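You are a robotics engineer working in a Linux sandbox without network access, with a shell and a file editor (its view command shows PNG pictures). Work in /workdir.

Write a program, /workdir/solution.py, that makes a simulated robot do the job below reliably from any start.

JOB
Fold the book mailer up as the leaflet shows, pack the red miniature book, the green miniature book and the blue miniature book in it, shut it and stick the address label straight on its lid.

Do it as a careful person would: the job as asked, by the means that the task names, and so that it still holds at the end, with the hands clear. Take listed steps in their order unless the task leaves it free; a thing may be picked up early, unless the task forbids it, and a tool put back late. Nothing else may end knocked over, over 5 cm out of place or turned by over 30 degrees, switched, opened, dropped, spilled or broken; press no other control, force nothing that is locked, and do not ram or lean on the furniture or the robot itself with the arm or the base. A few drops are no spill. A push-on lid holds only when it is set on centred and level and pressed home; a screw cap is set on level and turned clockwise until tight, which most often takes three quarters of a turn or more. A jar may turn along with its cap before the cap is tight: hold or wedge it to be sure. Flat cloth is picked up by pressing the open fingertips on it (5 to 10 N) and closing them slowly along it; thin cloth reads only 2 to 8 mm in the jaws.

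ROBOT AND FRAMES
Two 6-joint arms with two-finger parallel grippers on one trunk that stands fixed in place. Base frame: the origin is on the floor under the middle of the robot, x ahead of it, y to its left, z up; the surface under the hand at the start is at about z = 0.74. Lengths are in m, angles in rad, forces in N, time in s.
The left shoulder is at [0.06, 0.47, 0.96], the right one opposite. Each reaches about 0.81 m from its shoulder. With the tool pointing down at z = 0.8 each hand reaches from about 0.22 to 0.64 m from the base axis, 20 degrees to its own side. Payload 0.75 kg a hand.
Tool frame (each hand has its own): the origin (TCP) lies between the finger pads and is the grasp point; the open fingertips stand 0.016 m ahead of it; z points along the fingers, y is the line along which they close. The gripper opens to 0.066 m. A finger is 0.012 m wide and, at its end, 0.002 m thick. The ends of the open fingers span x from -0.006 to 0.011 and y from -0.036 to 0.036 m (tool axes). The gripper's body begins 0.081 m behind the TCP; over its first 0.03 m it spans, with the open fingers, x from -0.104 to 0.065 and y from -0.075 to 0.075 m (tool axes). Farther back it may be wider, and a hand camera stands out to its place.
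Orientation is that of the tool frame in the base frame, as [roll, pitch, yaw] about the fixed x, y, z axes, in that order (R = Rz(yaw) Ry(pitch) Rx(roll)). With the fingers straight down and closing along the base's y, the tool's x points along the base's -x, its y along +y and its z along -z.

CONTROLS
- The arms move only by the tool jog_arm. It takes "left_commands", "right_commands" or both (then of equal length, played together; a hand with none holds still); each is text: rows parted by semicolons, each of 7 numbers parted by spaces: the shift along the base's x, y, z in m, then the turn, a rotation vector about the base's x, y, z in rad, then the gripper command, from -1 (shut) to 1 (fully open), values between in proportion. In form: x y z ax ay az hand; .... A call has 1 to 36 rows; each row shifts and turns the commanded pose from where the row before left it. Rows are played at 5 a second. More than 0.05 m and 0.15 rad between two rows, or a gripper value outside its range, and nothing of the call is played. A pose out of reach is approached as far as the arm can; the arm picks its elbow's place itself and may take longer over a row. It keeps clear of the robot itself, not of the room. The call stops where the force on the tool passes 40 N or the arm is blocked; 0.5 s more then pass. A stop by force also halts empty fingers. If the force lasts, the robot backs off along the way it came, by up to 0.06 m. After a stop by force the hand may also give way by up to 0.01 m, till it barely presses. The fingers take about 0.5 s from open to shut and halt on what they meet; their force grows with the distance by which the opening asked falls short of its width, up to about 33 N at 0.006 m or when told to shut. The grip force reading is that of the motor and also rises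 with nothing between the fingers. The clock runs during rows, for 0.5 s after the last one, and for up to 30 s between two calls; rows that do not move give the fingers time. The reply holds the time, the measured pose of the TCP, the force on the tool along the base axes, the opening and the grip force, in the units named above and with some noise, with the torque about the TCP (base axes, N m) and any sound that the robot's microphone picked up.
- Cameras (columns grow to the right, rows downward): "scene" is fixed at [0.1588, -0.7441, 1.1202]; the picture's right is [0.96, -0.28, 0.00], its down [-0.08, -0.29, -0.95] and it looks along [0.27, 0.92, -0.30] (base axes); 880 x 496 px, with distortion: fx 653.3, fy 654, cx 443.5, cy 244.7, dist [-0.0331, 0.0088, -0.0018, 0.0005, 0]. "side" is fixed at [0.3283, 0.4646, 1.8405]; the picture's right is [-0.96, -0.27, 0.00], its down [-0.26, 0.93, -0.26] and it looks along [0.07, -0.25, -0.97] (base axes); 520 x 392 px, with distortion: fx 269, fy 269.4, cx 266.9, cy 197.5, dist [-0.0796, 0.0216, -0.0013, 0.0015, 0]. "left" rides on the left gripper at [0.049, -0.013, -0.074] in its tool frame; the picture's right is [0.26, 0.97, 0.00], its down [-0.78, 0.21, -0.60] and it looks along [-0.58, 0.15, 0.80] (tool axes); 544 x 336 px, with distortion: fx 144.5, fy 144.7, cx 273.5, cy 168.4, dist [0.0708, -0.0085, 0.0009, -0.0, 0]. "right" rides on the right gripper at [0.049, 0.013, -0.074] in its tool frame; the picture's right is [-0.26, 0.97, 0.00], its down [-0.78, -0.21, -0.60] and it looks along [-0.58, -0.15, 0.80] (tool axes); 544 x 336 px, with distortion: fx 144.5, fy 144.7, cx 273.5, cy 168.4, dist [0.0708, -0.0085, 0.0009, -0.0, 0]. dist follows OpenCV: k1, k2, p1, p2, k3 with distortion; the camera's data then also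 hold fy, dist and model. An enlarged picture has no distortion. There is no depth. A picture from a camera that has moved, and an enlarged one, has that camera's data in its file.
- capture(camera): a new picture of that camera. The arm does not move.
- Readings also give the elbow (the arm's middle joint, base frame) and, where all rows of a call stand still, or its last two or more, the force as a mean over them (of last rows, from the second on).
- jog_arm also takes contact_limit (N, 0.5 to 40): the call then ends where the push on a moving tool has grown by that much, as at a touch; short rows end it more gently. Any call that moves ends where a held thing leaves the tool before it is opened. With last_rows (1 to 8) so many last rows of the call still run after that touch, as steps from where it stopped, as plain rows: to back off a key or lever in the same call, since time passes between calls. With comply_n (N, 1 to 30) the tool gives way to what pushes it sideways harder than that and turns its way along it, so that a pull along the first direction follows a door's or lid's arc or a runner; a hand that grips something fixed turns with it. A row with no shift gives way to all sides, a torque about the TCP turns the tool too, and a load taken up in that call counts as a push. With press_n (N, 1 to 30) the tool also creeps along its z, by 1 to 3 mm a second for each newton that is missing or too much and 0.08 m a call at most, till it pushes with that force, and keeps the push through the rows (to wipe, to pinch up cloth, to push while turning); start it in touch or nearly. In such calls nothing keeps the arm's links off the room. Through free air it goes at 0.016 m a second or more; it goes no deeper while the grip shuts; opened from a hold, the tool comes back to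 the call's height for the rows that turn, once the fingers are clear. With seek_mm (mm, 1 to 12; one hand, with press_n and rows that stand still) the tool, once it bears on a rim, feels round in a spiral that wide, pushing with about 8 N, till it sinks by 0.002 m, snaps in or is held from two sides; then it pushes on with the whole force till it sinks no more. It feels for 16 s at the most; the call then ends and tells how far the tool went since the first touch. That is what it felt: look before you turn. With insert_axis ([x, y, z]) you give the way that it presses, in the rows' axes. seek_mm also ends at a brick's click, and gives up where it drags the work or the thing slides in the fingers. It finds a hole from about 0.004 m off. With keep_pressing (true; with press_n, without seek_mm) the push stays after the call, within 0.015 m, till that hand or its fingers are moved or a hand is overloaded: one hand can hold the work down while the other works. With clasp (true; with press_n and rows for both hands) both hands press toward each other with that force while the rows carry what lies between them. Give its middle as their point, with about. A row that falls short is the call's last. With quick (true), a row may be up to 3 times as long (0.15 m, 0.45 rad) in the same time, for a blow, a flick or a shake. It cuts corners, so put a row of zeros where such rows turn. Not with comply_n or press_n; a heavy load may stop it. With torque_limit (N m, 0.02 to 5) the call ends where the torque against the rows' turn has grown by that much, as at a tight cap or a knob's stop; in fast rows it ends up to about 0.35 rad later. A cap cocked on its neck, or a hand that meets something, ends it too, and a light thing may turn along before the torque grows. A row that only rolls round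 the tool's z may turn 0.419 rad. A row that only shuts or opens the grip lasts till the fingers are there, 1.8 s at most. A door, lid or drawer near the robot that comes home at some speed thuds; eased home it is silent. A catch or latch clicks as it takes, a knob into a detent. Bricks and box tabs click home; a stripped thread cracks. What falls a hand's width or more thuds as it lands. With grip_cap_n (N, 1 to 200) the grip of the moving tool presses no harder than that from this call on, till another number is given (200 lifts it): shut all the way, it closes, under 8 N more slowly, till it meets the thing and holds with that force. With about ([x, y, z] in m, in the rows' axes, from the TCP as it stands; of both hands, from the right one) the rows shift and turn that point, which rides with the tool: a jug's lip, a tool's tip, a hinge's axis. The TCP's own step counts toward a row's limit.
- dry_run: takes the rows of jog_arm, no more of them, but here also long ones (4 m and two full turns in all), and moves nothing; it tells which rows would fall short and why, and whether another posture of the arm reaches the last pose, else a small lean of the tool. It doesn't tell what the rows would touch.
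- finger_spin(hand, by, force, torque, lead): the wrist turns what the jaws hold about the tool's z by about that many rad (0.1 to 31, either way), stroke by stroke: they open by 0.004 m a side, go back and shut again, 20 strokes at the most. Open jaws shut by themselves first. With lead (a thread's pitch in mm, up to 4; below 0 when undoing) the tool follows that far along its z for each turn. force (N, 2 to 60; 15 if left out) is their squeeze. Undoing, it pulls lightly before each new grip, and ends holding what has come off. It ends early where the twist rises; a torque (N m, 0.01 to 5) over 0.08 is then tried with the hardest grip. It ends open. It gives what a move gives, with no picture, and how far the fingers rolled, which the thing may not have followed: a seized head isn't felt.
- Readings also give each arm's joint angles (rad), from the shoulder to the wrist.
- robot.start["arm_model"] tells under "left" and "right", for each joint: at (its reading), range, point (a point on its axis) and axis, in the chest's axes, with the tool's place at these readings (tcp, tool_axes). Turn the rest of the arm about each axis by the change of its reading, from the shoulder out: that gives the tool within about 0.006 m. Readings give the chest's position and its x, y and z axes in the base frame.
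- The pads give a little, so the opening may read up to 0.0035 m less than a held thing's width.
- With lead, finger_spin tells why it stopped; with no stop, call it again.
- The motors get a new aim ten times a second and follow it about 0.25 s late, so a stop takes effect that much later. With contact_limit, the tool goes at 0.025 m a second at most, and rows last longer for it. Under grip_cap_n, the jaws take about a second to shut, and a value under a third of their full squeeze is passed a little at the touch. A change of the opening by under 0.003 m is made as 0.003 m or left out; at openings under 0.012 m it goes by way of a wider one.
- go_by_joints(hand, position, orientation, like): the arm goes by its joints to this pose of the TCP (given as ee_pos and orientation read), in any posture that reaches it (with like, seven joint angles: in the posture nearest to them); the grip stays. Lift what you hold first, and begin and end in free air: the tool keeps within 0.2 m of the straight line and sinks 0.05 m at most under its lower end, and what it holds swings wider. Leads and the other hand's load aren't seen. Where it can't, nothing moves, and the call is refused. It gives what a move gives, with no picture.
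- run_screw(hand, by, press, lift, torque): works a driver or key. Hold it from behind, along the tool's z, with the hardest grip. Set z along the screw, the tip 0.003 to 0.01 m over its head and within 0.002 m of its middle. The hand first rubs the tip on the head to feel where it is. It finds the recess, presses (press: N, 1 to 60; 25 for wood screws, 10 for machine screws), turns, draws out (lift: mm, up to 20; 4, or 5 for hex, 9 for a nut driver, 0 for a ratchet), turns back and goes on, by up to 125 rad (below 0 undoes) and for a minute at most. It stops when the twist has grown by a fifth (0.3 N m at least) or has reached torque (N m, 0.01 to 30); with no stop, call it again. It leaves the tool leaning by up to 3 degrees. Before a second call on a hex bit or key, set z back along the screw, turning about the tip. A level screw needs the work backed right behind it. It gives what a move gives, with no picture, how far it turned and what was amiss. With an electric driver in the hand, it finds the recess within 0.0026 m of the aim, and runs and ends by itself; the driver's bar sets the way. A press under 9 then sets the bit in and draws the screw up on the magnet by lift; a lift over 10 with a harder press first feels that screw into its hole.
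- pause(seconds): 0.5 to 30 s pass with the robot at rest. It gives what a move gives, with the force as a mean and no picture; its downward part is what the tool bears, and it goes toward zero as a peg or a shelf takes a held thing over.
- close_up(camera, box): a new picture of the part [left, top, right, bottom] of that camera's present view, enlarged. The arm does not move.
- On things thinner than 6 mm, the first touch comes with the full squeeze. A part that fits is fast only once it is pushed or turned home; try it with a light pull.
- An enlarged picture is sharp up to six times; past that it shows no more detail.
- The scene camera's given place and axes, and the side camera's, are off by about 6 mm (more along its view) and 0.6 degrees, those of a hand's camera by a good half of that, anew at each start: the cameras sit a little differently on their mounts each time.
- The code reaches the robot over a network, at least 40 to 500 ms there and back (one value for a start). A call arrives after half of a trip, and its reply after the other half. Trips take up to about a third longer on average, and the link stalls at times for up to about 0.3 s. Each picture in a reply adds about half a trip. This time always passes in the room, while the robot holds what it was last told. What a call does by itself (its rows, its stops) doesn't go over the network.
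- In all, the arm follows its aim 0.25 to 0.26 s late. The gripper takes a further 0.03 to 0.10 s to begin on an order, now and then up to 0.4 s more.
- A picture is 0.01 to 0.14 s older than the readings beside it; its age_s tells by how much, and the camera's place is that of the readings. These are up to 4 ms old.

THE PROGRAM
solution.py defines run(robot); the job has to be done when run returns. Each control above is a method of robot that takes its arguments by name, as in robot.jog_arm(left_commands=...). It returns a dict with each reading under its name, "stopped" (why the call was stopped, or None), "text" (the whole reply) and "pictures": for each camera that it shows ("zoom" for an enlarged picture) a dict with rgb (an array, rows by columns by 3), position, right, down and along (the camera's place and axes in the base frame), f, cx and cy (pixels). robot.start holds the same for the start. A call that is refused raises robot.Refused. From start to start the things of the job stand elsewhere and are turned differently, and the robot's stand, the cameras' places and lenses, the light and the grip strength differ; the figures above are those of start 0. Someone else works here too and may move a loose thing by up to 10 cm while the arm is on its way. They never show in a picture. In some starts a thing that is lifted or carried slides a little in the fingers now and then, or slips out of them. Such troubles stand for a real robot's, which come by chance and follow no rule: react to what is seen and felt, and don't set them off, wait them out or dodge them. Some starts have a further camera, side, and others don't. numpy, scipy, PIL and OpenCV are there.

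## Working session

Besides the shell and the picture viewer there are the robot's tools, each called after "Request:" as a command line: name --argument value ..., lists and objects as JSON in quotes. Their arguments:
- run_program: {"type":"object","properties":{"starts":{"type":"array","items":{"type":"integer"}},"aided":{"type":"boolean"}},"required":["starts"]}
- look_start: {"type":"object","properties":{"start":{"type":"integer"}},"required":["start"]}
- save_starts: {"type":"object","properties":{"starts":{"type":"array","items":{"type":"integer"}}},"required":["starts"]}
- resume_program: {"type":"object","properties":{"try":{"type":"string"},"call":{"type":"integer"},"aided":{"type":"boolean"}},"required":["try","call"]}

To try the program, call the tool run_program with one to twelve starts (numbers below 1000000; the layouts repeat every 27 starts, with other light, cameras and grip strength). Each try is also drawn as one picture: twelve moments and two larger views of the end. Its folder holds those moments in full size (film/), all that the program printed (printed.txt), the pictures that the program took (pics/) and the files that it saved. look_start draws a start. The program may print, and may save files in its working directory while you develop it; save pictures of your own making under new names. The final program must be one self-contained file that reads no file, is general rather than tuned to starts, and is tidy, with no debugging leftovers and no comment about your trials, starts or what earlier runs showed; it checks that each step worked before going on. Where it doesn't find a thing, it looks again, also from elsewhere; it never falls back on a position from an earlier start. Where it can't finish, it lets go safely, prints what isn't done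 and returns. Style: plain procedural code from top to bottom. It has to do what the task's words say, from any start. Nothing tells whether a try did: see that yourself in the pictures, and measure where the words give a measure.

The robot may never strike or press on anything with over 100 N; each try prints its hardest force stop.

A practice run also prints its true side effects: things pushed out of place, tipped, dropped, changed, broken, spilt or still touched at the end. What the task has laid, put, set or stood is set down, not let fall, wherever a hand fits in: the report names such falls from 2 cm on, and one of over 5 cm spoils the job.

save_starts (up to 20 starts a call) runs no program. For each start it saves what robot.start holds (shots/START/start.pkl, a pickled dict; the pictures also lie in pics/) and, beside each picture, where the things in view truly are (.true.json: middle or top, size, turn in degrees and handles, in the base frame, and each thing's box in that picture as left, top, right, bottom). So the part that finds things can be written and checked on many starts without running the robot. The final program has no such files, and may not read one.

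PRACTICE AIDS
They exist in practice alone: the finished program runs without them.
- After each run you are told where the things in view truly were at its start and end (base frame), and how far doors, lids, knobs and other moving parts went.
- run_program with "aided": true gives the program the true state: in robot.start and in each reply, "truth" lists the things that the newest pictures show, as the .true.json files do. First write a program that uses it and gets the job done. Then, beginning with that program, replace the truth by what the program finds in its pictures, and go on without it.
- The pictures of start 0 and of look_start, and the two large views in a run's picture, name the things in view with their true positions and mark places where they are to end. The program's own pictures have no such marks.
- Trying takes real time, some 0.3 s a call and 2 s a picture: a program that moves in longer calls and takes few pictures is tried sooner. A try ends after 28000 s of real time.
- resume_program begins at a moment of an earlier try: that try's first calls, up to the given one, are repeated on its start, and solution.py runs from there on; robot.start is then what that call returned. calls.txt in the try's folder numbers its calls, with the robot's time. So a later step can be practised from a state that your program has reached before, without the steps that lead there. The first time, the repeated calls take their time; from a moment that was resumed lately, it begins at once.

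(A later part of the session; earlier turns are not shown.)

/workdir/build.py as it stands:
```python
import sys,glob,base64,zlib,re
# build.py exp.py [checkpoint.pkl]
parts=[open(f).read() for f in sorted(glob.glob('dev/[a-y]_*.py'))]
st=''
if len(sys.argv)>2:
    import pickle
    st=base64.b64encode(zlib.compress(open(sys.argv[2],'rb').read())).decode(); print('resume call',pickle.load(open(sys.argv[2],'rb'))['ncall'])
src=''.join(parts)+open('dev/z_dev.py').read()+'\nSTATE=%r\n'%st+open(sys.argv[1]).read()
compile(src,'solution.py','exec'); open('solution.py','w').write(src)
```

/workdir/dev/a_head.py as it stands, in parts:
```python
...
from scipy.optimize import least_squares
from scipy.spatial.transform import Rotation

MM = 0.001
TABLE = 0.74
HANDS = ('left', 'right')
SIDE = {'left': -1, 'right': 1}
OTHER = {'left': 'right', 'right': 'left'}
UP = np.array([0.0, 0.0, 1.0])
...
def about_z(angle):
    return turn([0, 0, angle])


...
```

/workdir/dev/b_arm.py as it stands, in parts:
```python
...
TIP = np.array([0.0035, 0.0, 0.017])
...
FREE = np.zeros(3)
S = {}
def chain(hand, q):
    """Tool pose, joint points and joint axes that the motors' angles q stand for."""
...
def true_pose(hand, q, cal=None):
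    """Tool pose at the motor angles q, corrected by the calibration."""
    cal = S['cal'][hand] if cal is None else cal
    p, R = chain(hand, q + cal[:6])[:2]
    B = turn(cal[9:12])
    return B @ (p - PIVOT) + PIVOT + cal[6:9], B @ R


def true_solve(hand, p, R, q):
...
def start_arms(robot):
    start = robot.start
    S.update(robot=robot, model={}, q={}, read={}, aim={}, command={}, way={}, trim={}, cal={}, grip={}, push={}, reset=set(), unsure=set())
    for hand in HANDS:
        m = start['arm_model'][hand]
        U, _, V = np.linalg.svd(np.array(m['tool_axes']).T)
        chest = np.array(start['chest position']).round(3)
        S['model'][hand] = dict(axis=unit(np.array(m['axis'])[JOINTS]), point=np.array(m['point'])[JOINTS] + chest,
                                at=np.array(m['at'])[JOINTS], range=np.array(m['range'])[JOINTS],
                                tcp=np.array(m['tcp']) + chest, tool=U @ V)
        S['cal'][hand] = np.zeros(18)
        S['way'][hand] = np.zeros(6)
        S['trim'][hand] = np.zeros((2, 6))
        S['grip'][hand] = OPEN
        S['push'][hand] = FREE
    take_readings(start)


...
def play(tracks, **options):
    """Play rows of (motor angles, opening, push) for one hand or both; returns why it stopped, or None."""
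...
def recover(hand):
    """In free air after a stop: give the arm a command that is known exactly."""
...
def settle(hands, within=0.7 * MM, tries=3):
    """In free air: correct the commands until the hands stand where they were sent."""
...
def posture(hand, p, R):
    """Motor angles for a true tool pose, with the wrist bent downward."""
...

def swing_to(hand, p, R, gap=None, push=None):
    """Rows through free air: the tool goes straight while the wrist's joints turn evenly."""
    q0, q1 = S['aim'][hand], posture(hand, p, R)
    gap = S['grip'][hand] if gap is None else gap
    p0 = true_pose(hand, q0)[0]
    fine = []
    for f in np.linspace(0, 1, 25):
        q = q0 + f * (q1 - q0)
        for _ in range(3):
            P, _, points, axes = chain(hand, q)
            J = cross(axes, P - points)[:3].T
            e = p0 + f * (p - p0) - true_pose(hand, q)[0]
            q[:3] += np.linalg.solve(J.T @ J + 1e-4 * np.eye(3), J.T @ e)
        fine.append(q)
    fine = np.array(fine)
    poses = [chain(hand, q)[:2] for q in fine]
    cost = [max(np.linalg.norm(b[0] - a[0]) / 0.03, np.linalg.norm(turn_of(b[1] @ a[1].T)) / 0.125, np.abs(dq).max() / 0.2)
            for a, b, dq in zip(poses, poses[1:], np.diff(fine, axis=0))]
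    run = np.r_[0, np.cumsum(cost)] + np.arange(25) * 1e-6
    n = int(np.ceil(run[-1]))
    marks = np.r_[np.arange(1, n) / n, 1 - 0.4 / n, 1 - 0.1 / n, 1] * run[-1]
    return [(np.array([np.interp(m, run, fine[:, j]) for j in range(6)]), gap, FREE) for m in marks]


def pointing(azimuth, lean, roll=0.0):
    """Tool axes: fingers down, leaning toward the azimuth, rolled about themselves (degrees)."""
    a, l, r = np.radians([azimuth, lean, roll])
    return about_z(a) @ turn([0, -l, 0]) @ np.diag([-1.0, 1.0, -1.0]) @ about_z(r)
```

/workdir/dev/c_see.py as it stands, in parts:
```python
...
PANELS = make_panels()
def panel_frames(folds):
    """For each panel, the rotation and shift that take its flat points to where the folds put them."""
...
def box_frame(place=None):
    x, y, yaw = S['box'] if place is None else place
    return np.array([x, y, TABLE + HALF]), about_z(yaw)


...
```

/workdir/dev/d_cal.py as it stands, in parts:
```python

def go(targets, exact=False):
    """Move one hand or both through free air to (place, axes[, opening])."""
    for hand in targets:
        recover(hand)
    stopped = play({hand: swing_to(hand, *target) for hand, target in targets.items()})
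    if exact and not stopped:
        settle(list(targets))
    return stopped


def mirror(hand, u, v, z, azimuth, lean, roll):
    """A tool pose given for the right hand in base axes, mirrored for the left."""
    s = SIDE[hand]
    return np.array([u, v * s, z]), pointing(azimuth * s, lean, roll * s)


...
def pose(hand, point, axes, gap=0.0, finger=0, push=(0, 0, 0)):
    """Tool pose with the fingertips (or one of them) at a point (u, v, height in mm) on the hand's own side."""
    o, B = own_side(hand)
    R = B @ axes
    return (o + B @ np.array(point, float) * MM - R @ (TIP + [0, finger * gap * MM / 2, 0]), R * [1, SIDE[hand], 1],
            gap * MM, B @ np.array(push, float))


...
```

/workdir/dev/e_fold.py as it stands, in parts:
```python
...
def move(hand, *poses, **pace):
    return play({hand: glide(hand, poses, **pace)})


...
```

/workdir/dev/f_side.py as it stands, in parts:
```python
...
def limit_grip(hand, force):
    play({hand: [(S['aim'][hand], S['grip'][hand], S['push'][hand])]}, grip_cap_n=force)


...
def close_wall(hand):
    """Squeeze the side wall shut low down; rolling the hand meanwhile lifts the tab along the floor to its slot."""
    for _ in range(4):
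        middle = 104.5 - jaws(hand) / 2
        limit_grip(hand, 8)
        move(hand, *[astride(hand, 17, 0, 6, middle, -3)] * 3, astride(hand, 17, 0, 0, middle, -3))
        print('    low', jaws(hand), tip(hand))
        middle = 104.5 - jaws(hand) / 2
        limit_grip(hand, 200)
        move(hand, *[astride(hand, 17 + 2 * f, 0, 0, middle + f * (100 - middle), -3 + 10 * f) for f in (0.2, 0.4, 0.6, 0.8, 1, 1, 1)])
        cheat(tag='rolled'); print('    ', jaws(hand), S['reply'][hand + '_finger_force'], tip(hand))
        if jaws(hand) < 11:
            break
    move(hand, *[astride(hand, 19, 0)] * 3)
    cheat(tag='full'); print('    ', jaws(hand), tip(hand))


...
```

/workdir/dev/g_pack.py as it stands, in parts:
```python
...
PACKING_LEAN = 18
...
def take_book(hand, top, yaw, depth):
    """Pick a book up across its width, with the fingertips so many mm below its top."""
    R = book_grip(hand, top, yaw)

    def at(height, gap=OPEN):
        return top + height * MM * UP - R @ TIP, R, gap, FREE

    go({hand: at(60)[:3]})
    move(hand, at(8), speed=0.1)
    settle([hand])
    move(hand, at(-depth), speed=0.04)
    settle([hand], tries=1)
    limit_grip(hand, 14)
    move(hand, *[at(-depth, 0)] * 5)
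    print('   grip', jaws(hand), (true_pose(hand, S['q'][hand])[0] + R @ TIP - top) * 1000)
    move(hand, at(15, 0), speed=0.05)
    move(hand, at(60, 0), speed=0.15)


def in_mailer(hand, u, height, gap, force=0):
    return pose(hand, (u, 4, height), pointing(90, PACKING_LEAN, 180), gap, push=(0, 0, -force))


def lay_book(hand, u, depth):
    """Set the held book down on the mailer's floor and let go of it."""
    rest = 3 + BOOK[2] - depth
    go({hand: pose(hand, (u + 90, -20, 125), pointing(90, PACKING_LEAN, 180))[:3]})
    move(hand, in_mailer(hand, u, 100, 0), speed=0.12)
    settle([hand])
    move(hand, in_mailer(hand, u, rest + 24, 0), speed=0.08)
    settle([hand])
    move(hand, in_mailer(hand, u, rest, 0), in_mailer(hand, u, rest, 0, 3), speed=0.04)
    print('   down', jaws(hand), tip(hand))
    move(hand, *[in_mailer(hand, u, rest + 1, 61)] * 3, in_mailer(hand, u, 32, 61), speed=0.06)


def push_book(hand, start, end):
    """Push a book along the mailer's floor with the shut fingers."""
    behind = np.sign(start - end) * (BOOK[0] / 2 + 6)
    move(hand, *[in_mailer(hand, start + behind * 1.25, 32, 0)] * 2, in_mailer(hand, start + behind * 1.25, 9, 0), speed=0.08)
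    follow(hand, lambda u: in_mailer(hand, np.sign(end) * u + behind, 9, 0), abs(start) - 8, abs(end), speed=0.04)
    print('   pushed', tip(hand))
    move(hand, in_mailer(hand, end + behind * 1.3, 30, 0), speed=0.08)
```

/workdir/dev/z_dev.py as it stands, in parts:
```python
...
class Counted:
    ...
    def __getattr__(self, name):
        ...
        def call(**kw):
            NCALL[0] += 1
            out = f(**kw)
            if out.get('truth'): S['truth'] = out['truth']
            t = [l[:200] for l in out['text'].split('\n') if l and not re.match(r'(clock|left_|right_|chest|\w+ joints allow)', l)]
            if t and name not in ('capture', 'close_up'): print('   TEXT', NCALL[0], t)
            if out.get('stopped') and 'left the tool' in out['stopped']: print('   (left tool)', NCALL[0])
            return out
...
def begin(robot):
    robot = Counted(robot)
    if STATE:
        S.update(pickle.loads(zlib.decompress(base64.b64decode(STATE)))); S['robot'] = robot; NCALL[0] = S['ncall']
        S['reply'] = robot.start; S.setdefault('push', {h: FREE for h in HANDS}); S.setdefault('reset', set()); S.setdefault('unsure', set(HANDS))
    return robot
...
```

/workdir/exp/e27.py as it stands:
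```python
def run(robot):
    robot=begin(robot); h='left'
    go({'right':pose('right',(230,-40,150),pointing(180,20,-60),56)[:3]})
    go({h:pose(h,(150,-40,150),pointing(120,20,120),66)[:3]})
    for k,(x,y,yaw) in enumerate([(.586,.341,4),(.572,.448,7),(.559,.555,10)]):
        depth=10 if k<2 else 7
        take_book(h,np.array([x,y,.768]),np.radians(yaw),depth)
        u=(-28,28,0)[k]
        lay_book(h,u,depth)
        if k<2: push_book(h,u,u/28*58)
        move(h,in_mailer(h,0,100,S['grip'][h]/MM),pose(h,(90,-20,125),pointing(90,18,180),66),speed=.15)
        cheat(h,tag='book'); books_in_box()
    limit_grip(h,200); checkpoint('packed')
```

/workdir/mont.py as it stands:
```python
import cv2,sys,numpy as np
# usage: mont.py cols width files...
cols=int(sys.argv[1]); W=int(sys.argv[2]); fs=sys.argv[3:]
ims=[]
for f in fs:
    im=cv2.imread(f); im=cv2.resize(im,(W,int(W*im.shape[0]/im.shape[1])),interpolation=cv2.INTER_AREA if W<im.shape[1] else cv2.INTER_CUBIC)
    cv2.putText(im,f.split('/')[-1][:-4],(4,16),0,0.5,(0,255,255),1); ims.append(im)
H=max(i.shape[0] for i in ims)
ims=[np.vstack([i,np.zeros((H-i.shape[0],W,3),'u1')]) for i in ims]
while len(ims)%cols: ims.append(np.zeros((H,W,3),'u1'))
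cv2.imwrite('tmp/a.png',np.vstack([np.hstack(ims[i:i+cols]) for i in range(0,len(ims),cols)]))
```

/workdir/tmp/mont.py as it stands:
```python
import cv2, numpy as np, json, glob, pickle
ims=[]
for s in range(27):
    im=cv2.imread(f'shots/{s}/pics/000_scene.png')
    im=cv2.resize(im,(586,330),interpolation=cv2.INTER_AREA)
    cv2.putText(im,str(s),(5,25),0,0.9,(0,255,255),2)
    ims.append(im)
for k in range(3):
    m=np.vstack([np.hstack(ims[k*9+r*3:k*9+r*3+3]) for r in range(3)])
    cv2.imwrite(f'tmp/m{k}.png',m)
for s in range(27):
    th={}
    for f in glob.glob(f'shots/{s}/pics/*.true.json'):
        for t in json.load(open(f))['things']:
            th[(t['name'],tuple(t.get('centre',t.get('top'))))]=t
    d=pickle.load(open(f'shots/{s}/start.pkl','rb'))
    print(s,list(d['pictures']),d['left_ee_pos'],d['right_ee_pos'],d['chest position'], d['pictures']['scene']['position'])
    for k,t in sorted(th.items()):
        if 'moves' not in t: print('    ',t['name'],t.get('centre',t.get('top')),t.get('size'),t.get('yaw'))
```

View /workdir/runs/065_start15/film/06_478s.png

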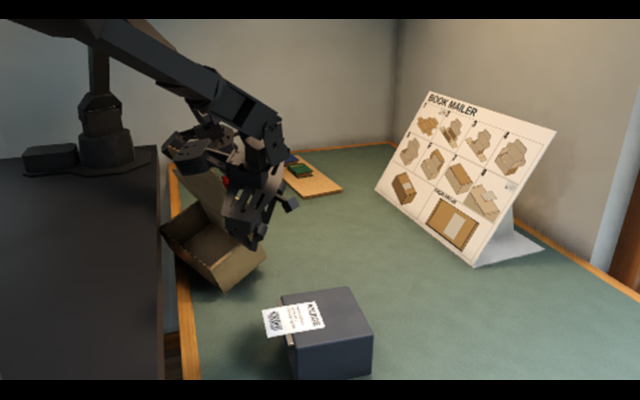

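```bash
cd /workdir && cat geo.py mock.py lib.py
```

```text
# hand geometry + clearances (dev only); needs lib.py exec'd
import itertools
def hand_boxes(hand,gap):
    g=gap/MM/2; cy=13*SIDE[hand]
    b={'rail':(-20,20,-77,77,-98,-73),'plate':(-33,33,-77,77,-98,-92),'cam':(44,65,cy-12,cy+12,-90,-68),'camarm':(20,60,cy-6,cy+6,-100,-85),
       'mount':(-112,-35,-25,25,-135,-96),'body':(-35,33,-40,40,-165,-98),'wrist':(-25,25,-32,32,-225,-165)}
    for s in (-1,1):
        for k,(z0,z1) in enumerate(((8,17),(0,8),(-10,0),(-20,-10),(-32,-20),(-45,-32),(-73,-45))):
            d=16-z0; y0,y1=g+0.087*(16-z1),g+min(26,1.5+0.466*d)
            b['f%d%d'%(s,k)]=(max(-27,-1.3-0.42*d),min(28,8.7+0.32*d),*sorted((s*y0,s*y1)),z0,z1)
    return list(b),np.array(list(b.values())).reshape(-1,3,2)*MM
def finger_points(gap):
    g=gap/MM/2; P=[]
    for s in (-1,1):
        for z in np.r_[17,np.arange(14,-73,-3.)]:
            d=17-z
            for x in np.linspace(max(-27,-1.3-0.42*d),min(28,8.7+0.32*d),3):
                P+=[(x,s*(g+0.087*d),z),(x,s*(g+min(26,1.5+0.466*d)),z)]
    return np.array(P)*MM
_G=np.array([c for c in itertools.product((0,.25,.5,.75,1),repeat=3) if sum(x in(0,1) for x in c)>=2])
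def hand_points(hand,gap):
    names,B=hand_boxes(hand,gap); k=[i for i,n in enumerate(names) if n[0]!='f']
    P=(B[k,None,:,0]+_G[None]*(B[k,None,:,1]-B[k,None,:,0])).reshape(-1,3); F=finger_points(gap)
    return np.r_[P,F],np.array([names[i] for i in k for _ in _G]+['finger']*len(F))
def sdf(P,B):
    d=np.maximum(B[None,:,:,0]-P[:,None],P[:,None]-B[None,:,:,1])
    return np.linalg.norm(np.maximum(d,0),axis=2)+np.minimum(d.max(2),0)
def world_points(hand,q,gap):
    p,R=true_pose(hand,q); P,n=hand_points(hand,gap); return p+P@R.T,n
def arm_line(hand,q):
    pts=chain(hand,q)[2]; return pts[2]+np.linspace(0,1,12)[:,None]*(pts[4]-pts[2])
def hands_clear(q,gap):
    best=(9,'')
    for a,b in (HANDS,HANDS[::-1]):
        P,n=world_points(a,q[a],gap[a]); p,R=true_pose(b,q[b]); names,B=hand_boxes(b,gap[b])
        d=sdf((P-p)@R,B); i,j=np.unravel_index(d.argmin(),d.shape); best=min(best,(d[i,j],'%s %s-%s'%(a[0],n[i],names[j])))
        d=sdf((arm_line(a,q[a])-p)@R,B)-0.03; best=min(best,(d.min(),a[0]+' forearm'))
    return best
OBST={'feeder':(.395,-.266,-94,.12,.135,.076),'board':(.572,.448,7,.12,.32,.028)}
STAND=np.array([[[-.5,.17],[-.7,.7],[0,.83]]])
def room_clear(hand,q,gap):
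    P,n=world_points(hand,q,gap); d=sdf(P,STAND)[:,0]; body=n!='finger'
    low=((P[body,2]-TABLE).min(),n[body][P[body,2].argmin()])
    for name,(x,y,yaw,a,b,h) in OBST.items():
        e=sdf((P-[x,y,TABLE])@about_z(np.radians(yaw)),np.array([[[-a/2,a/2],[-b/2,b/2],[0,h]]]))[:,0]; low=min(low,(e.min(),n[e.argmin()]+'-'+name))
    return (d.min(),n[d.argmin()]),low
def _grid(O):
    x,y=np.meshgrid(np.arange(O[:,0].min(),O[:,0].max(),.007),np.arange(O[:,1].min(),O[:,1].max(),.007)); P=np.c_[x.ravel(),y.ravel()]
    P=P[[cv2.pointPolygonTest((O/MM).astype('f4'),tuple(p/MM),False)>0 for p in P]]
    E=[a+(b-a)*f for a,b in zip(O,np.roll(O,-1,0)) for f in np.arange(0,1,.005/np.linalg.norm(b-a))]
    P=np.r_[P,E]; return np.c_[P,0*P[:,0]]
GRID={k:_grid(p['outline']) for k,p in PANELS.items()}
def panel_clear(hand,q,gap,folds,only=None):
    """per panel: (distance of fingers, distance of body)"""
    p,Q=true_pose(hand,q); names,Bx=hand_boxes(hand,gap); fin=np.array([n[0]=='f' for n in names]); o,B=box_frame(); out={}
    for name,(R,t) in panel_frames(folds).items():
        if only is not None and name not in only: continue
        d=sdf(((GRID[name]@R.T+t)@B.T+o-p)@Q,Bx).min(0)-HALF; out[name]=(d[fin].min(),d[~fin].min())
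    return out
def raised(f): return [k for k,(R,t) in panel_frames(f).items() if R[2,2]<0.999 or abs(t[2])>1e-4]
def draw(q,gap,folds,views=((-60,25),(-90,0),(0,0),(-90,89)),size=300,scale=700,centre=(0,0,.07)):
    o,B=box_frame(); faces=[]
    for name,(R,t) in panel_frames(folds).items():
        O=PANELS[name]['outline']; faces.append((np.c_[O,0*O[:,0]]@R.T+t,(110,170,215),0))
    for h in q:
        p,R=true_pose(h,q[h]); names,Bx=hand_boxes(h,gap[h]); col=(200,120,60) if h=='left' else (80,80,200)
        for b in Bx:
            for ax in range(3):
                for s in (0,1):
                    i,j=[k for k in range(3) if k!=ax]; C=np.zeros((4,3)); C[:,ax]=b[ax,s]; C[:,i]=b[i,[0,1,1,0]]; C[:,j]=b[j,[0,0,1,1]]
                    faces.append(((p+C@R.T-o)@B,col,1))
    ims=[]
    for az,el in views:
        a,e=np.radians([az,el]); w=np.array([np.cos(a)*np.cos(e),np.sin(a)*np.cos(e),np.sin(e)]); r=np.array([-np.sin(a),np.cos(a),0]); u=np.cross(w,r)
        im=np.full((size,size,3),255,'u1')
        for F,col,k in sorted(faces,key=lambda f:(f[0]@w).mean()):
            X=np.round((np.c_[(F-centre)@r,-(F-centre)@u]*scale+size/2)*8).astype('i4'); ov=im.copy(); cv2.fillPoly(ov,[X],col,cv2.LINE_AA,3); im=cv2.addWeighted(ov,.55,im,.45,0); cv2.polylines(im,[X],True,(40,40,40),1,cv2.LINE_AA,3)
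        ims.append(im)
    return np.hstack(ims)
def reach(hand,t):
    p,R=t[:2]; d=np.linalg.norm(p-0.2*R[:,2]-S['model'][hand]['point'][1])
    try: q=np.degrees(posture(hand,p,R)).round().astype(int).tolist()
    except Trouble: q=None
    return '%.3f %s'%(d,q)
def search(hand,gen,score,n=400,top=6,seed=0):
    rng=np.random.default_rng(seed); out=[]
    def ev(x):
        t=gen(*x)
        try: q=posture(hand,*t[:2])
        except Trouble: return None
        if np.linalg.norm(t[0]-0.2*t[1][:,2]-S['model'][hand]['point'][1])>0.585 or q[4]<0.3 or abs(q[5])>2.8: return None
        a,b=room_clear(hand,q,t[2]); return min(score(q,t[2]),a[0]-0.012,b[0]+0.01),q
    lo,hi=np.array(gen.range,float).T
    for i in range(n):
        x=rng.uniform(lo,hi) if i<n*.6 or not out else np.clip(sorted(out,key=lambda o:-o[0])[rng.integers(min(5,len(out)))][1]+rng.normal(size=len(lo))*(hi-lo)*.07,lo,hi)
        r=ev(x.round())
        if r: out.append((r[0],x.round(),r[1]))
    for s,x,q in sorted(out,key=lambda o:-o[0])[:top]: print('%.0f'%(s*1000),x.astype(int).tolist(),np.degrees(q).round().astype(int).tolist())
def clear_of(hand,q,gap,foldsets,skip=()):
    return min(min(v) for f in foldsets for k,v in panel_clear(hand,q,gap,f,raised(f)).items() if k not in skip)
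def versus(hand,q,gap,others):
    return min(hands_clear({hand:q,OTHER[hand]:posture(OTHER[hand],*t[:2])},{hand:gap,OTHER[hand]:t[2]})[0] for t in others)
def parts_clear(hand,q,gap,folds,finger=0,touch=()):
    """least clearance (m, what) to the card; the working finger (0: both) may touch the named panels"""
    p,Q=true_pose(hand,q); names,Bx=hand_boxes(hand,gap); o,B=box_frame(); best=(9,'')
    work=np.array([n[0]=='f' and (finger==0 or (n[1]=='-')==(finger*SIDE[hand]<0)) for n in names]); fin=np.array([n[0]=='f' for n in names]); up=raised(folds)
    for name,(R,t) in panel_frames(folds).items():
        d=sdf(((GRID[name]@R.T+t)@B.T+o-p)@Q,Bx).min(0)-HALF
        if name in touch: d[work]=9
        if name not in up: d[fin]=9
        best=min(best,(d.min(),names[d.argmin()]+'/'+name))
    return best
def own(hand,f):
    sw=(lambda k:k) if hand=='right' else (lambda k:k.replace('right','X').replace('left','right').replace('X','left'))
    return {sw(k):v for k,v in f.items()} if isinstance(f,dict) else [sw(k) for k in f]
def rate(hand,steps,other=None):
    """steps: (pose, folds, finger, touch) in own-side names; other: pose(s) of the other hand"""
    worst=(9,''); q=None; oq=[(posture(OTHER[hand],*t[:2]),t[2]) for t in other or []]
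    for k,(t,f,fin,touch) in enumerate(steps):
        try: q=posture(hand,*t[:2])
        except Trouble: return (-1,'reach %d'%k),None
        a,b=room_clear(hand,q,t[2]); c=parts_clear(hand,q,t[2],own(hand,f),fin,own(hand,touch))
        L=[(a[0]-0.015,'stand '+a[1]),(b[0],'low '+b[1]),c,(0.6-np.linalg.norm(t[0]-0.2*t[1][:,2]-S['model'][hand]['point'][1]),'far'),((q[4]-0.25)*0.15,'wrist'),((2.95-abs(q[5]))*0.1,'twist'),((1.75-abs(q[3]))*0.1,'roll')]
        for qq,g in oq: d=hands_clear({hand:q,OTHER[hand]:qq},{hand:t[2],OTHER[hand]:g}); L.append((d[0]-0.015,d[1]))
        m=min(L); worst=min(worst,(m[0],'%s @%d'%(m[1],k)))
    return worst,q
def best(hands,gen,ranges,n=250,top=3,seed=0,other=None):
    rng=np.random.default_rng(seed); lo,hi=np.array(ranges,float).T; out=[]
    for i in range(n):
        x=rng.uniform(lo,hi) if i<n*.35 else np.clip(out[rng.integers(min(4,len(out)))][1]+rng.normal(size=len(lo))*(hi-lo)*(.12 if i<n*.7 else .05),lo,hi)
        x=x.round(); w=(9,'')
        for h in hands:
            r,q=rate(h,gen(h,*x),other(OTHER[h]) if other else None); w=min(w,(r[0],h[0]+' '+r[1]))
            if out and len(out)>4 and w[0]<out[4][0][0]: break
        out.append((w,x)); out.sort(key=lambda o:-o[0][0])
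    for w,x in out[:top]: print('%.0f'%(w[0]*1000),w[1],x.astype(int).tolist())
    return out[0][1]
# python3 mock.py : runs solution.py kinematically; reports reach, wrist conditioning, clearances for each play()
import sys,traceback
G={'__name__':'sol'}; exec(compile(open('solution.py').read(),'solution.py','exec'),G); exec(open('geo.py').read(),G); globals().update(G)
FR=[]; V='-v' in sys.argv
def line():
    f=[x for x in traceback.extract_stack() if x.filename=='solution.py' and x.name not in('go','mv','<lambda>','move','settle')]
    return '%s:%d'%(f[-1].name,f[-1].lineno)
def fplay(tracks,**o):
    n=max(len(r) for r in tracks.values()); w={}
    def low(k,v): w[k]=min(w.get(k,(9,'')),v)
    for k in range(n):
        for h,rows in tracks.items():
            q,gap,push=rows[min(k,len(rows)-1)]
            low('jump '+h,(-np.abs(q-S['aim'][h]).max(),'')); low('wrist '+h,(abs(q[4]),''))
            S['aim'][h]=q; S['q'][h]=q.copy(); S['grip'][h]=gap; S['push'][h]=push; S['command'][h]=S['read'][h]=chain(h,q)[:2]; S['reply'][h+'_finger_gap']=max(gap,.004)
            if k%2==0 or k==n-1:
                a,b=room_clear(h,q,gap); low('stand '+h,a); low('table '+h,b)
        if k==n-1 and S.get('folds'):
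            for h in HANDS:
                for name,v in panel_clear(h,S['q'][h],S['grip'][h],S['folds']).items(): low('card '+h,(v[1],name))
        if k%2==0 or k==n-1: low('hands',min(hands_clear(S['q'],S['grip']),hands_clear({h:S['q'][h]+levers(h,S['q'][h])@S['push'][h]/STIFFNESS for h in HANDS},S['grip'])))
    lim={'jump':-0.3,'wrist':0.25,'stand':0.025,'table':0.008,'hands':0.02,'card':0.004}
    bad=['%s %d %s'%(k,v[0]*(57.3 if k[0] in 'jw' else 1000),v[1]) for k,v in w.items() if v[0]<lim[k.split()[0]]]
    S['reply']['clock']+=n*0.2+0.8
    if bad or V: print(len(FR),line(),n,'; '.join(bad),*([h[0]+str(np.degrees(S['q'][h]).round().astype(int).tolist()) for h in tracks] if V else []))
    FR.append((line(),dict(S['q']),dict(S['grip']),dict(S.get('folds',{})),S['box'].copy()))
def fjump(h,q): S['aim'][h]=q; S['q'][h]=q.copy(); S['command'][h]=S['read'][h]=chain(h,q)[:2]
class Any(dict):
    def __missing__(s,k): return np.zeros(3) if 'force' in k and 'wrist' in k or 'moment' in k else 50.0
class Rb:
    start=Any(); Refused=Exception
    def __getattr__(s,n): return lambda **k: Any(text='',stopped=None)
G.update(play=fplay,jump=fjump,settle=lambda *a,**k:None,look=lambda *a,**k:None,zoom_at=lambda *a,**k:None,angles=lambda *a,**k:Any(),checkpoint=lambda *a:None,MOCK=True)
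if '-q' in sys.argv: G['print']=lambda *a,**k:None
try: G['run'](Rb())
except Exception: traceback.print_exc(limit=-3)
print('time',S['reply']['clock']-50)
pick=[int(a) for a in sys.argv[1:] if a.lstrip('-').isdigit()]
if pick:
    ims=[]
    for i in pick:
        S['box']=FR[i][4]; ims.append(draw(*FR[i][1:4]))
    cv2.imwrite('tmp/a.png',np.vstack(ims))
import glob
for _f in sorted(glob.glob('/workdir/dev/[a-y]_*.py')): exec(compile(open(_f).read(),_f,'exec'))
import pickle
np.set_printoptions(precision=1,suppress=True,linewidth=200)
exec(open('/workdir/geo.py').read())
```

```bash
cd /workdir
python3 - <<'E'
src=open('dev/d_cal.py').read()
old=src[src.index('def go(targets'):src.index('def mirror(')]
new='''# ---------------------------------------------------------------- ways through free air

FINGER_BALLS = np.array([(3.5, 1.5, 13, 5), (3.5, 5, 2, 9), (2, 10, -14, 15), (0, 14, -38, 23), (0, 14, -62, 24)]) * MM
HAND_BALLS = np.array([(0, y, -86, 25) for y in (-58, -29, 0, 29, 58)] + [
    (54, 0, -80, 27), (-55, 0, -115, 33), (-88, 0, -115, 33), (0, 0, -130, 50), (0, 0, -190, 38)]) * MM
STAND = dict(place=np.array([-0.13, 0.0, 0.0]), size=np.array([0.6, 1.6, 0.09]))


def panel_points(outline, step=10 * MM):
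    """Points that cover a flat panel."""
    x, y = np.meshgrid(*[np.arange(a, b, step) for a, b in zip(outline.min(0), outline.max(0))])
    inside = [p for p in np.c_[x.ravel(), y.ravel()] if cv2.pointPolygonTest(outline.astype('f4'), tuple(p), False) > 0]
    edges = [a + f * (b - a) for a, b in zip(outline, np.roll(outline, -1, 0))
             for f in np.arange(0, 1, step / np.linalg.norm(b - a))]
    return np.pad(np.array(inside + edges), ((0, 0), (0, 1)))


COVER = {name: panel_points(panel['outline']) for name, panel in PANELS.items()}


def balls(hand, q, gap):
    """The hand with what it holds and the forearm as balls: middles and radii."""
    p, R = true_pose(hand, q)
    joints = chain(hand, q)[2]
    finger = FINGER_BALLS + [0, gap / 2, 0, 0]
    local = np.r_[finger, finger * [1, -1, 1, 1], HAND_BALLS, S['load'][hand]]
    forearm = joints[2] + np.linspace(0, 0.85, 7)[:, None] * (joints[4] - joints[2])
    return np.r_[p + local[:, :3] @ R.T, forearm], np.r_[local[:, 3], [0.032] * 7]


def to_thing(points, thing):
    """Distances of points from an upright box that stands on the table."""
    x, y, yaw = thing['place']
    d = np.abs((points - [x, y, TABLE]) @ about_z(yaw)) - thing['size'] * [0.5, 0.5, 1]
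    return np.linalg.norm(np.maximum(d, 0), axis=-1) + np.minimum(d.max(-1), 0)


def clearances(hand, rows):
    """For each row, how far the arm is from the mailer, the other arm, the table and what stands there."""
    middles, radii = map(np.array, zip(*[balls(hand, q, gap) for q, gap, _ in rows]))
    other, sizes = balls(OTHER[hand], S['aim'].get(OTHER[hand], S['q'][OTHER[hand]]), S['grip'][OTHER[hand]])
    o, B = box_frame()
    card = np.concatenate([COVER[name] @ R.T + t for name, (R, t) in panel_frames(S['folds']).items()]) @ B.T + o
    gaps = [cKDTree(card).query(middles)[0] - 3 * MM, middles[..., 2] - TABLE, to_thing(middles, STAND) - 10 * MM,
            (np.linalg.norm(middles[..., None, :] - other, axis=-1) - sizes).min(-1) - 5 * MM]
    return (np.min(gaps + [to_thing(middles, thing) for thing in S['things'].values()], 0) - radii).min(1)


def route(hand, p, R, gap=None):
    """Rows to a tool pose: straight if that is clear, else by way of places higher up or farther out."""
    gap = S['grip'][hand] if gap is None else gap
    q0, q1 = S['aim'][hand], posture(hand, p, R)
    ends = clearances(hand, [(q0, S['grip'][hand], FREE), (q1, gap, FREE)])

    def asides(q):
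        P, Q = true_pose(hand, q)
        out = np.array([0, -SIDE[hand], 0.3])
        ways = [(0.0, q)]
        for shift in (0.04 * UP, -0.05 * Q[:, 2], 0.09 * UP, 0.1 * out, 0.15 * UP, 0.1 * out + 0.1 * UP, 0.2 * out,
                      0.18 * out + 0.14 * UP, 0.08 * UP - [0.08, 0, 0]):
            ways.append((np.linalg.norm(shift), true_solve(hand, P + shift, Q, q)))
        return [(length, aside) for length, aside in ways if aside is not None and aside[4] > 0.05]

    def margin(rows, first, last):
        """The least room to spare, where less is asked close to the ends of the way."""
        places = np.array([chain(hand, q)[0] for q, _, _ in rows])
        asked = [15 * MM + 0 * places[:, 0]]
        for q, room, counts in ((q0, ends[0], first), (q1, ends[1], last)):
            asked += [room - 3 * MM + 0.15 * np.linalg.norm(places - chain(hand, q)[0], axis=1)] * counts
        return (clearances(hand, rows) - np.min(asked, 0)).min()

    best = (-np.inf, None)
    for _, a, b in sorted(((da + db, a, b) for da, a in asides(q0) for db, b in asides(q1)), key=lambda way: way[0]):
        stops = [q0] + [a] * (a is not q0) + [b] * (b is not q1) + [q1]
        rows = [row for start, end in zip(stops, stops[1:]) for row in swing(hand, start, end, gap)]
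        room = margin(rows, 1, 1)
        if room > best[0] + 1 * MM:
            best = (room, rows)
        if room >= 0:
            break
    if best[0] < 0:
        print('   tight route', hand, best[0] / MM, ends / MM)
    return best[1]


def go(targets, exact=False):
    """Move the hands one after the other through free air to (place, axes[, opening])."""
    for hand, target in targets.items():
        recover(hand)
        stopped = play({hand: route(hand, *target)})
        if stopped:
            return stopped
    if exact:
        settle(list(targets))
    return None


'''
open('dev/d_cal.py','w').write(src.replace(old,new).lstrip('\n').join(['\n','']))
src=open('dev/b_arm.py').read()
old=src[src.index('def swing_to('):src.index('    fine = []')]
new='''def swing(hand, q0, q1, gap):
    """Rows through free air: the tool goes straight while the wrist's joints turn evenly."""
    p0, p = true_pose(hand, q0)[0], true_pose(hand, q1)[0]
'''
src=src.replace(old,new).replace("reset=set(), unsure=set())","reset=set(), unsure=set(),\n             load={hand: np.zeros((0, 4)) for hand in HANDS}, things={}, folds={})")
open('dev/b_arm.py','w').write(src)
src=open('dev/a_head.py').read().replace("from scipy.spatial.transform","from scipy.spatial import cKDTree\nfrom scipy.spatial.transform")
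open('dev/a_head.py','w').write(src)
src=open('dev/z_dev.py').read()
src=src.replace("S.setdefault('unsure', set(HANDS))","""S.setdefault('unsure', set(HANDS)); S.setdefault('load', {h: np.zeros((0, 4)) for h in HANDS})
        S.setdefault('things', {'feeder': dict(place=np.array([.395, -.266, np.radians(-94)]), size=np.array([.12, .135, .076])), 'board': dict(place=np.array([.572, .448, np.radians(7)]), size=np.array([.12, .32, .028]))})""")
src=src.replace("(clock|left_|right_|chest|","(clock|left_|right_|chest|stops so far|stopped in|")
open('dev/z_dev.py','w').write(src)
src=open('dev/g_pack.py').read()
src=src.replace("    move(hand, at(15, 0), speed=0.05)\n","""    S['load'][hand] = np.array([[*(R.T @ (about_z(yaw) @ [x, y, depth - 8]) + TIP / MM), 13] for x in (-17, 17) for y in (-29, 0, 29)]) * MM
    move(hand, at(15, 0), speed=0.05)
""")
src=src.replace("""    go({hand: pose(hand, (u + 90, -20, 125), pointing(90, PACKING_LEAN, 180))[:3]})
    move(hand, in_mailer(hand, u, 100, 0), speed=0.12)
    settle([hand])
""","""    go({hand: in_mailer(hand, u, 100, 0)[:3]}, True)
""").replace("    print('   down'","    S['load'][hand] = np.zeros((0, 4))\n    print('   down'")
open('dev/g_pack.py','w').write(src)
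src=open('mock.py').read().replace("if k==n-1 and S.get('folds'):","if (k==n-1 or k%3==0 and all(r[0][2] is FREE for r in tracks.values())) and S.get('folds'):")
open('mock.py','w').write(src)
E
grep -n "swing_to" dev/*.py geo.py mock.py exp/e27.py; sed -i "s/,pose(h,(90,-20,125),pointing(90,18,180),66),speed=.15)/,speed=.15)/" exp/e27.py
python3 build.py exp/e27.py runs/063_start15/ck_right.pkl && time python3 mock.py -v | cut -c1-170
```

```text
resume call 229
time 0.0Traceback (most recent call last):
  File "solution.py", line 619, in route
    ends = clearances(hand, [(q0, S['grip'][hand], FREE), (q1, gap, FREE)])
  File "solution.py", line 610, in clearances
    gaps = [cKDTree(card).query(middles)[0] - 3 * MM, middles[..., 2] - TABLE, to_thing(middles, STAND) - 10 * MM,
                                                                               ~~~~~~~~^^^^^^^^^^^^^^^^
  File "solution.py", line 599, in to_thing
    x, y, yaw = thing['place']
                ~~~~~^^^^^^^^^
IndexError: only integers, slices (`:`), ellipsis (`...`), numpy.newaxis (`None`) and integer or boolean arrays are valid indices

real	0m0.769s
user	0m0.680s
sys	0m0.140s
```

```bash
cd /workdir && sed -i 's/\bSTAND\b/ROBOT_STAND/g' dev/d_cal.py && python3 build.py exp/e27.py runs/063_start15/ck_right.pkl && time python3 mock.py -v | cut -c1-170
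```

```text
resume call 229
0 run:1252 8  r[42, 10, 111, 20, 49, -122]
1 run:1253 6  l[44, -4, 129, -6, 34, 144]
2 take_book:1109 12  l[6, 41, 71, 22, 63, 96]
3 take_book:1110 3 table left 6 finger-board l[6, 46, 73, 23, 57, 94]
4 take_book:1112 3 table left -11 finger-board l[6, 48, 73, 23, 55, 93]
5 limit_grip:937 1 table left -11 finger-board l[6, 48, 73, 23, 55, 93]
6 take_book:1115 5 table left -11 finger-board l[6, 48, 73, 23, 55, 93]
   grip 4.0 [ -0.   0. -10.]
7 take_book:1118 3 table left -3 finger-board l[6, 45, 73, 23, 58, 94]
8 take_book:1119 2  l[6, 41, 71, 22, 63, 96]
9 lay_book:1129 56  l[59, 33, 84, -17, 53, -107]
10 lay_book:1130 5  l[59, 40, 86, -19, 45, -103]
11 lay_book:1132 4  l[59, 42, 86, -21, 42, -101]
   down 4.0 [-28.   4.   9.]
12 lay_book:1135 5  l[59, 40, 86, -20, 45, -103]
13 push_book:1141 6  l[57, 37, 97, -23, 36, -101]
14 follow:762 7  l[59, 42, 87, -21, 42, -101]
   pushed [-25.   4.   9.]
15 push_book:1144 2  l[59, 38, 90, -20, 43, -102]
16 run:1260 3  l[58, 29, 91, -18, 50, -107]
17 take_book:1109 54  l[-6, 37, 78, 22, 63, 87]
18 take_book:1110 3 table left 6 finger-board l[-6, 42, 80, 23, 57, 84]
19 take_book:1112 3 table left -11 finger-board l[-6, 44, 80, 24, 55, 83]
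20 limit_grip:937 1 table left -11 finger-board l[-6, 44, 80, 24, 55, 83]
21 take_book:1115 5 table left -11 finger-board l[-6, 44, 80, 24, 55, 83]
   grip 4.0 [ -0.  -0. -10.]
22 take_book:1118 3 table left -3 finger-board l[-6, 42, 79, 23, 58, 85]
23 take_book:1119 2  l[-6, 37, 78, 22, 63, 87]
24 lay_book:1129 51  l[56, 25, 98, -18, 47, -108]
25 lay_book:1130 5  l[56, 33, 100, -22, 37, -103]
26 lay_book:1132 4  l[56, 36, 100, -23, 34, -101]
   down 4.0 [28.  4.  9.]
27 lay_book:1135 5  l[56, 33, 100, -22, 37, -103]
28 push_book:1141 6  l[58, 40, 90, -21, 40, -101]
29 follow:762 7  l[56, 36, 99, -23, 35, -101]
   pushed [25.  4.  9.]
30 push_book:1144 2  l[57, 34, 97, -21, 39, -102]
31 run:1260 3  l[58, 29, 91, -18, 50, -107]
32 take_book:1109 52  l[-18, 38, 76, 21, 67, 79]
33 take_book:1110 3 table left 6 finger-board l[-18, 43, 78, 22, 61, 76]
34 take_book:1112 2 table left -8 finger-board l[-18, 45, 78, 23, 59, 75]
35 limit_grip:937 1 table left -8 finger-board l[-18, 45, 78, 23, 59, 75]
36 take_book:1115 5 table left -8 finger-board l[-18, 45, 78, 23, 59, 75]
   grip 4.0 [-0. -0. -7.]
37 take_book:1118 3 table left -1 finger-board l[-18, 43, 78, 22, 61, 76]
38 take_book:1119 2  l[-18, 38, 76, 21, 67, 79]
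39 lay_book:1129 52  l[58, 29, 91, -18, 50, -107]
40 lay_book:1130 4  l[58, 36, 93, -20, 41, -103]
41 lay_book:1132 4  l[58, 38, 93, -22, 38, -101]
   down 4.0 [ 0.  4. 12.]
42 lay_book:1135 5  l[58, 36, 93, -21, 41, -103]
43 run:1260 3  l[58, 29, 91, -18, 50, -107]
44 limit_grip:937 1  l[58, 29, 91, -18, 50, -107]
time 120.39999999999998
real	0m20.846s
user	0m20.795s
sys	0m0.184s
```

Request:
resume_program --try "runs/063_start15" --call 229 --aided true

```text
start 15: the program ran to its end; ended at 632 s after 85 calls; force stops 0; side effects: none; picture: runs/066_start15/film.png
truly, at the start (base frame, m): book mailer middle [0.338, 0.037, 0.741], turned -91.0 degrees; miniature book middle [0.586, 0.341, 0.76], turned 4.0 degrees; book mailer inside top [0.342, 0.036, 0.743], turned -91.0 degrees; miniature book middle [0.572, 0.448, 0.76], turned 7.0 degrees; miniature book middle [0.559, 0.555, 0.76], turned 10.0 degrees; address label middle [0.358, -0.263, 0.815], turned -94.0 degrees; book mailer back wall middle [0.422, 0.036, 0.741], turned to -0.0 degrees (shut 90.0, open 0.0); book mailer right outer wall middle [0.337, -0.098, 0.741], turned to -0.0 degrees (shut 90.0, open 0.0); book mailer front wall middle [0.256, 0.037, 0.741], turned to 0.0 degrees (shut 90.0, open 0.0); book mailer right back ear middle [0.419, -0.087, 0.741], turned to 0.0 degrees (shut 90.0, open 0.0); book mailer right front ear middle [0.256, -0.085, 0.741], turned to -0.0 degrees (shut 90.0, open 0.0); book mailer right wall top middle [0.337, -0.133, 0.741], turned to -0.0 degrees (shut 90.0, open 0.0); book mailer lid middle [0.503, 0.035, 0.741], turned to -0.0 degrees (shut 90.0, open 0.0); book mailer right inner wall middle [0.336, -0.167, 0.741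], turned to -0.0 degrees (shut 90.0, open 0.0); book mailer right lid wing middle [0.502, -0.08, 0.741], turned to 0.0 degrees (shut 90.0, open 0.0); book mailer left outer wall middle [0.34, 0.172, 0.741], turned to -0.0 degrees (shut 90.0, open 0.0)
truly, at the end (base frame, m): book mailer middle [0.376, 0.067, 0.741], turned -90.0 degrees; miniature book middle [0.385, 0.023, 0.751], turned 90.0 degrees; book mailer inside top [0.38, 0.067, 0.743], turned -90.0 degrees; miniature book middle [0.379, 0.128, 0.751], turned 84.0 degrees; miniature book middle [0.373, 0.068, 0.76], turned 90.0 degrees; address label middle [0.358, -0.263, 0.815], turned -94.0 degrees; book mailer lid middle [0.428, 0.068, 0.854], turned to -0.2 degrees (shut 90.0, open 0.0); book mailer tuck flap middle [0.429, 0.068, 0.932], turned to 0.0 degrees (shut 90.0, open 0.0); book mailer front wall middle [0.325, 0.067, 0.773], turned to 90.3 degrees (shut 90.0, open 0.0); book mailer back wall middle [0.428, 0.068, 0.773], turned to 89.9 degrees (shut 90.0, open 0.0); book mailer right wall top middle [0.377, -0.033, 0.804], turned to 94.6 degrees (shut 90.0, open 0.0); book mailer left wall top middle [0.376, 0.168, 0.805], turned to 90.1 degrees (shut 90.0, open 0.0); book mailer right inner wall middle [0.377, -0.029, 0.773], turned to 84.8 degrees (shut 90.0, open 0.0); book mailer right lid wing middle [0.435, -0.047, 0.854], turned to -14.5 degrees (shut 90.0, open 0.0); book mailer left lid wing middle [0.427, 0.183, 0.854], turned to 0.8 degrees (shut 90.0, open 0.0); book mailer left inner wall middle [0.376, 0.164, 0.774], turned to 89.2 degrees (shut 90.0, open 0.0)
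truly, parts that move: book mailer back wall turns from 90 (shut) to 0 (open) degrees: -0 at the start, -0 to 89.9 on the way, 89.9 at the end; book mailer right outer wall turns from 90 (shut) to 0 (open) degrees: -0 at the start, -0 to 89.6 on the way, 89.6 at the end; book mailer front wall turns from 90 (shut) to 0 (open) degrees: 0 at the start, 0 to 90.3 on the way, 90.3 at the end; book mailer right back ear turns from 90 (shut) to 0 (open) degrees: 0 at the start, 0 to 89.8 on the way, 89.8 at the end; book mailer right front ear turns from 90 (shut) to 0 (open) degrees: -0 at the start, -0 to -0 on the way, -0 at the end; book mailer right wall top turns from 90 (shut) to 0 (open) degrees: -0 at the start, -0 to 94.6 on the way, 94.6 at the end; book mailer lid turns from 90 (shut) to 0 (open) degrees: -0 at the start, -0.2 to -0 on the way, -0.2 at the end; book mailer right inner wall turns from 90 (shut) to 0 (open) degrees: -0 at the start, -0 to 84.8 on the way, 84.8 at the end
   grip 53.3 [  1.9  -0.2 -10.5]
   down 53.3 [-27.    3.    8.7]
   pushed [-26.4  16.6  20.3]
  book B=90 F=90 LBE=90 LFE=90 LI=89 LO=90 LT=90 RBE=90 RFE=90 RI=85 RO=89 RT=95 RW=-14 | [376.2  68.7 -89.9] [-2.6 -2.4  1.7]
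   grip 53.3 [ -1.8  -2.  -12.6]
   down 53.3 [29.7  3.2  7.3]
   pushed [25.8  3.7 12.1]
  book B=90 F=90 LBE=90 LFE=90 LI=89 LO=90 LT=90 RBE=90 RFE=90 RI=85 RO=90 RT=95 RW=-14 | [376.1  69.  -90. ] [  7.    4.8 -10.1]
   grip 53.4 [ 1.9 -7.1 -7.4]
   down 55.0 [-1.9  6.5 20.5]
  book B=90 F=90 LBE=90 LFE=90 LI=89 LO=89 LT=90 RBE=90 RFE=90 RI=85 RO=90 RT=95 RW=-14 | [376.4  67.4 -89.6] [ 4.5  4.  -4.3]
     book [-0.6 -3.4 18.5] yaw -0 tilt 22
CK packed call 314 t 632.0
```

```bash
cd /workdir && python3 mont.py 2 800 runs/066_start15/pics/*left.png runs/066_start15/film/11* && ls runs/066_start15/pics
```

```text
285_zoom.json
285_zoom.png
316_zoom.json
316_zoom.png
317_left.json
317_left.png
346_zoom.json
346_zoom.png
347_left.json
347_left.png
374_zoom.json
374_zoom.png
375_left.json
375_left.png
```

View /workdir/tmp/a.png

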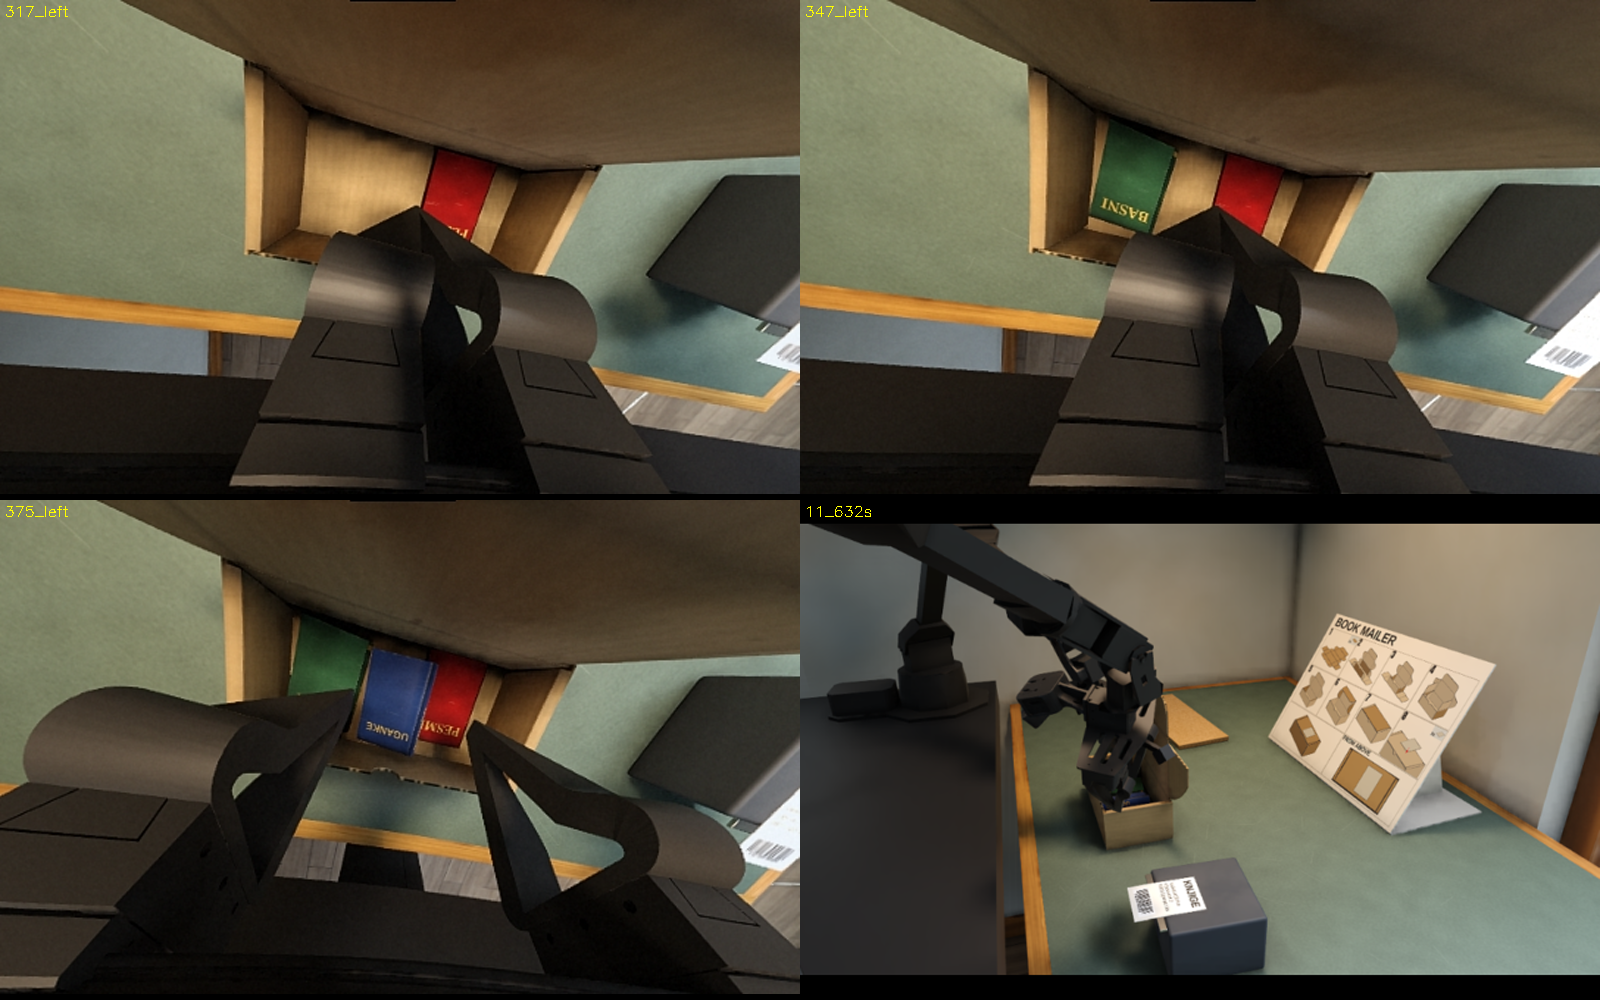

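```bash
cd /workdir && python3 - <<'E'
src=open('dev/g_pack.py').read()
src=src.replace("""    move(hand, *[in_mailer(hand, start + behind * 1.25, 32, 0)] * 2, in_mailer(hand, start + behind * 1.25, 9, 0), speed=0.08)
""","""    limit_grip(hand, 200)
    move(hand, *[in_mailer(hand, start + behind * 1.3, 32, 0)] * 3, speed=0.08)
    move(hand, in_mailer(hand, start + behind * 1.3, 10, 0), speed=0.08)
    settle([hand], tries=1)
""").replace("behind, 9, 0), abs(start)","behind, 10, 0), abs(start)")
open('dev/g_pack.py','w').write(src)
E
sed -i "s/cheat(h,tag='book'); books_in_box()/cheat(h,tag='book'); books_in_box(); checkpoint('book%d'%k)/" exp/e27.py
python3 build.py exp/e27.py runs/063_start15/ck_right.pkl && python3 mock.py -q | grep -v finger-board; grep -A12 '"book mailer inside' shots/15/pics/*side.true.json | tr -d ' \n' | cut -c1-400
```

```text
resume call 229
time 124.39999999999998
{"time_s":0.0,"things":[{"name":"bookmailer","centre":[0.338,0.037,0.741],"size":[0.206,0.103,0.003],"yaw":-91.0,"tilt":0,"foot_top_z":[0.74,0.743],"box":[245,154,280,205]},{"name":"miniaturebook","centre":[0.586,0.341,0.76],"size":[0.054,0.078,0.016],"yaw":4.0,"tilt":0,"foot_top_z":[0.752,0.768],"box":[222,253,240,276]},{"name":"bookmailerinside","top":[0.342,0.036,0.743],"size":[0.162,0.076],"ya
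```

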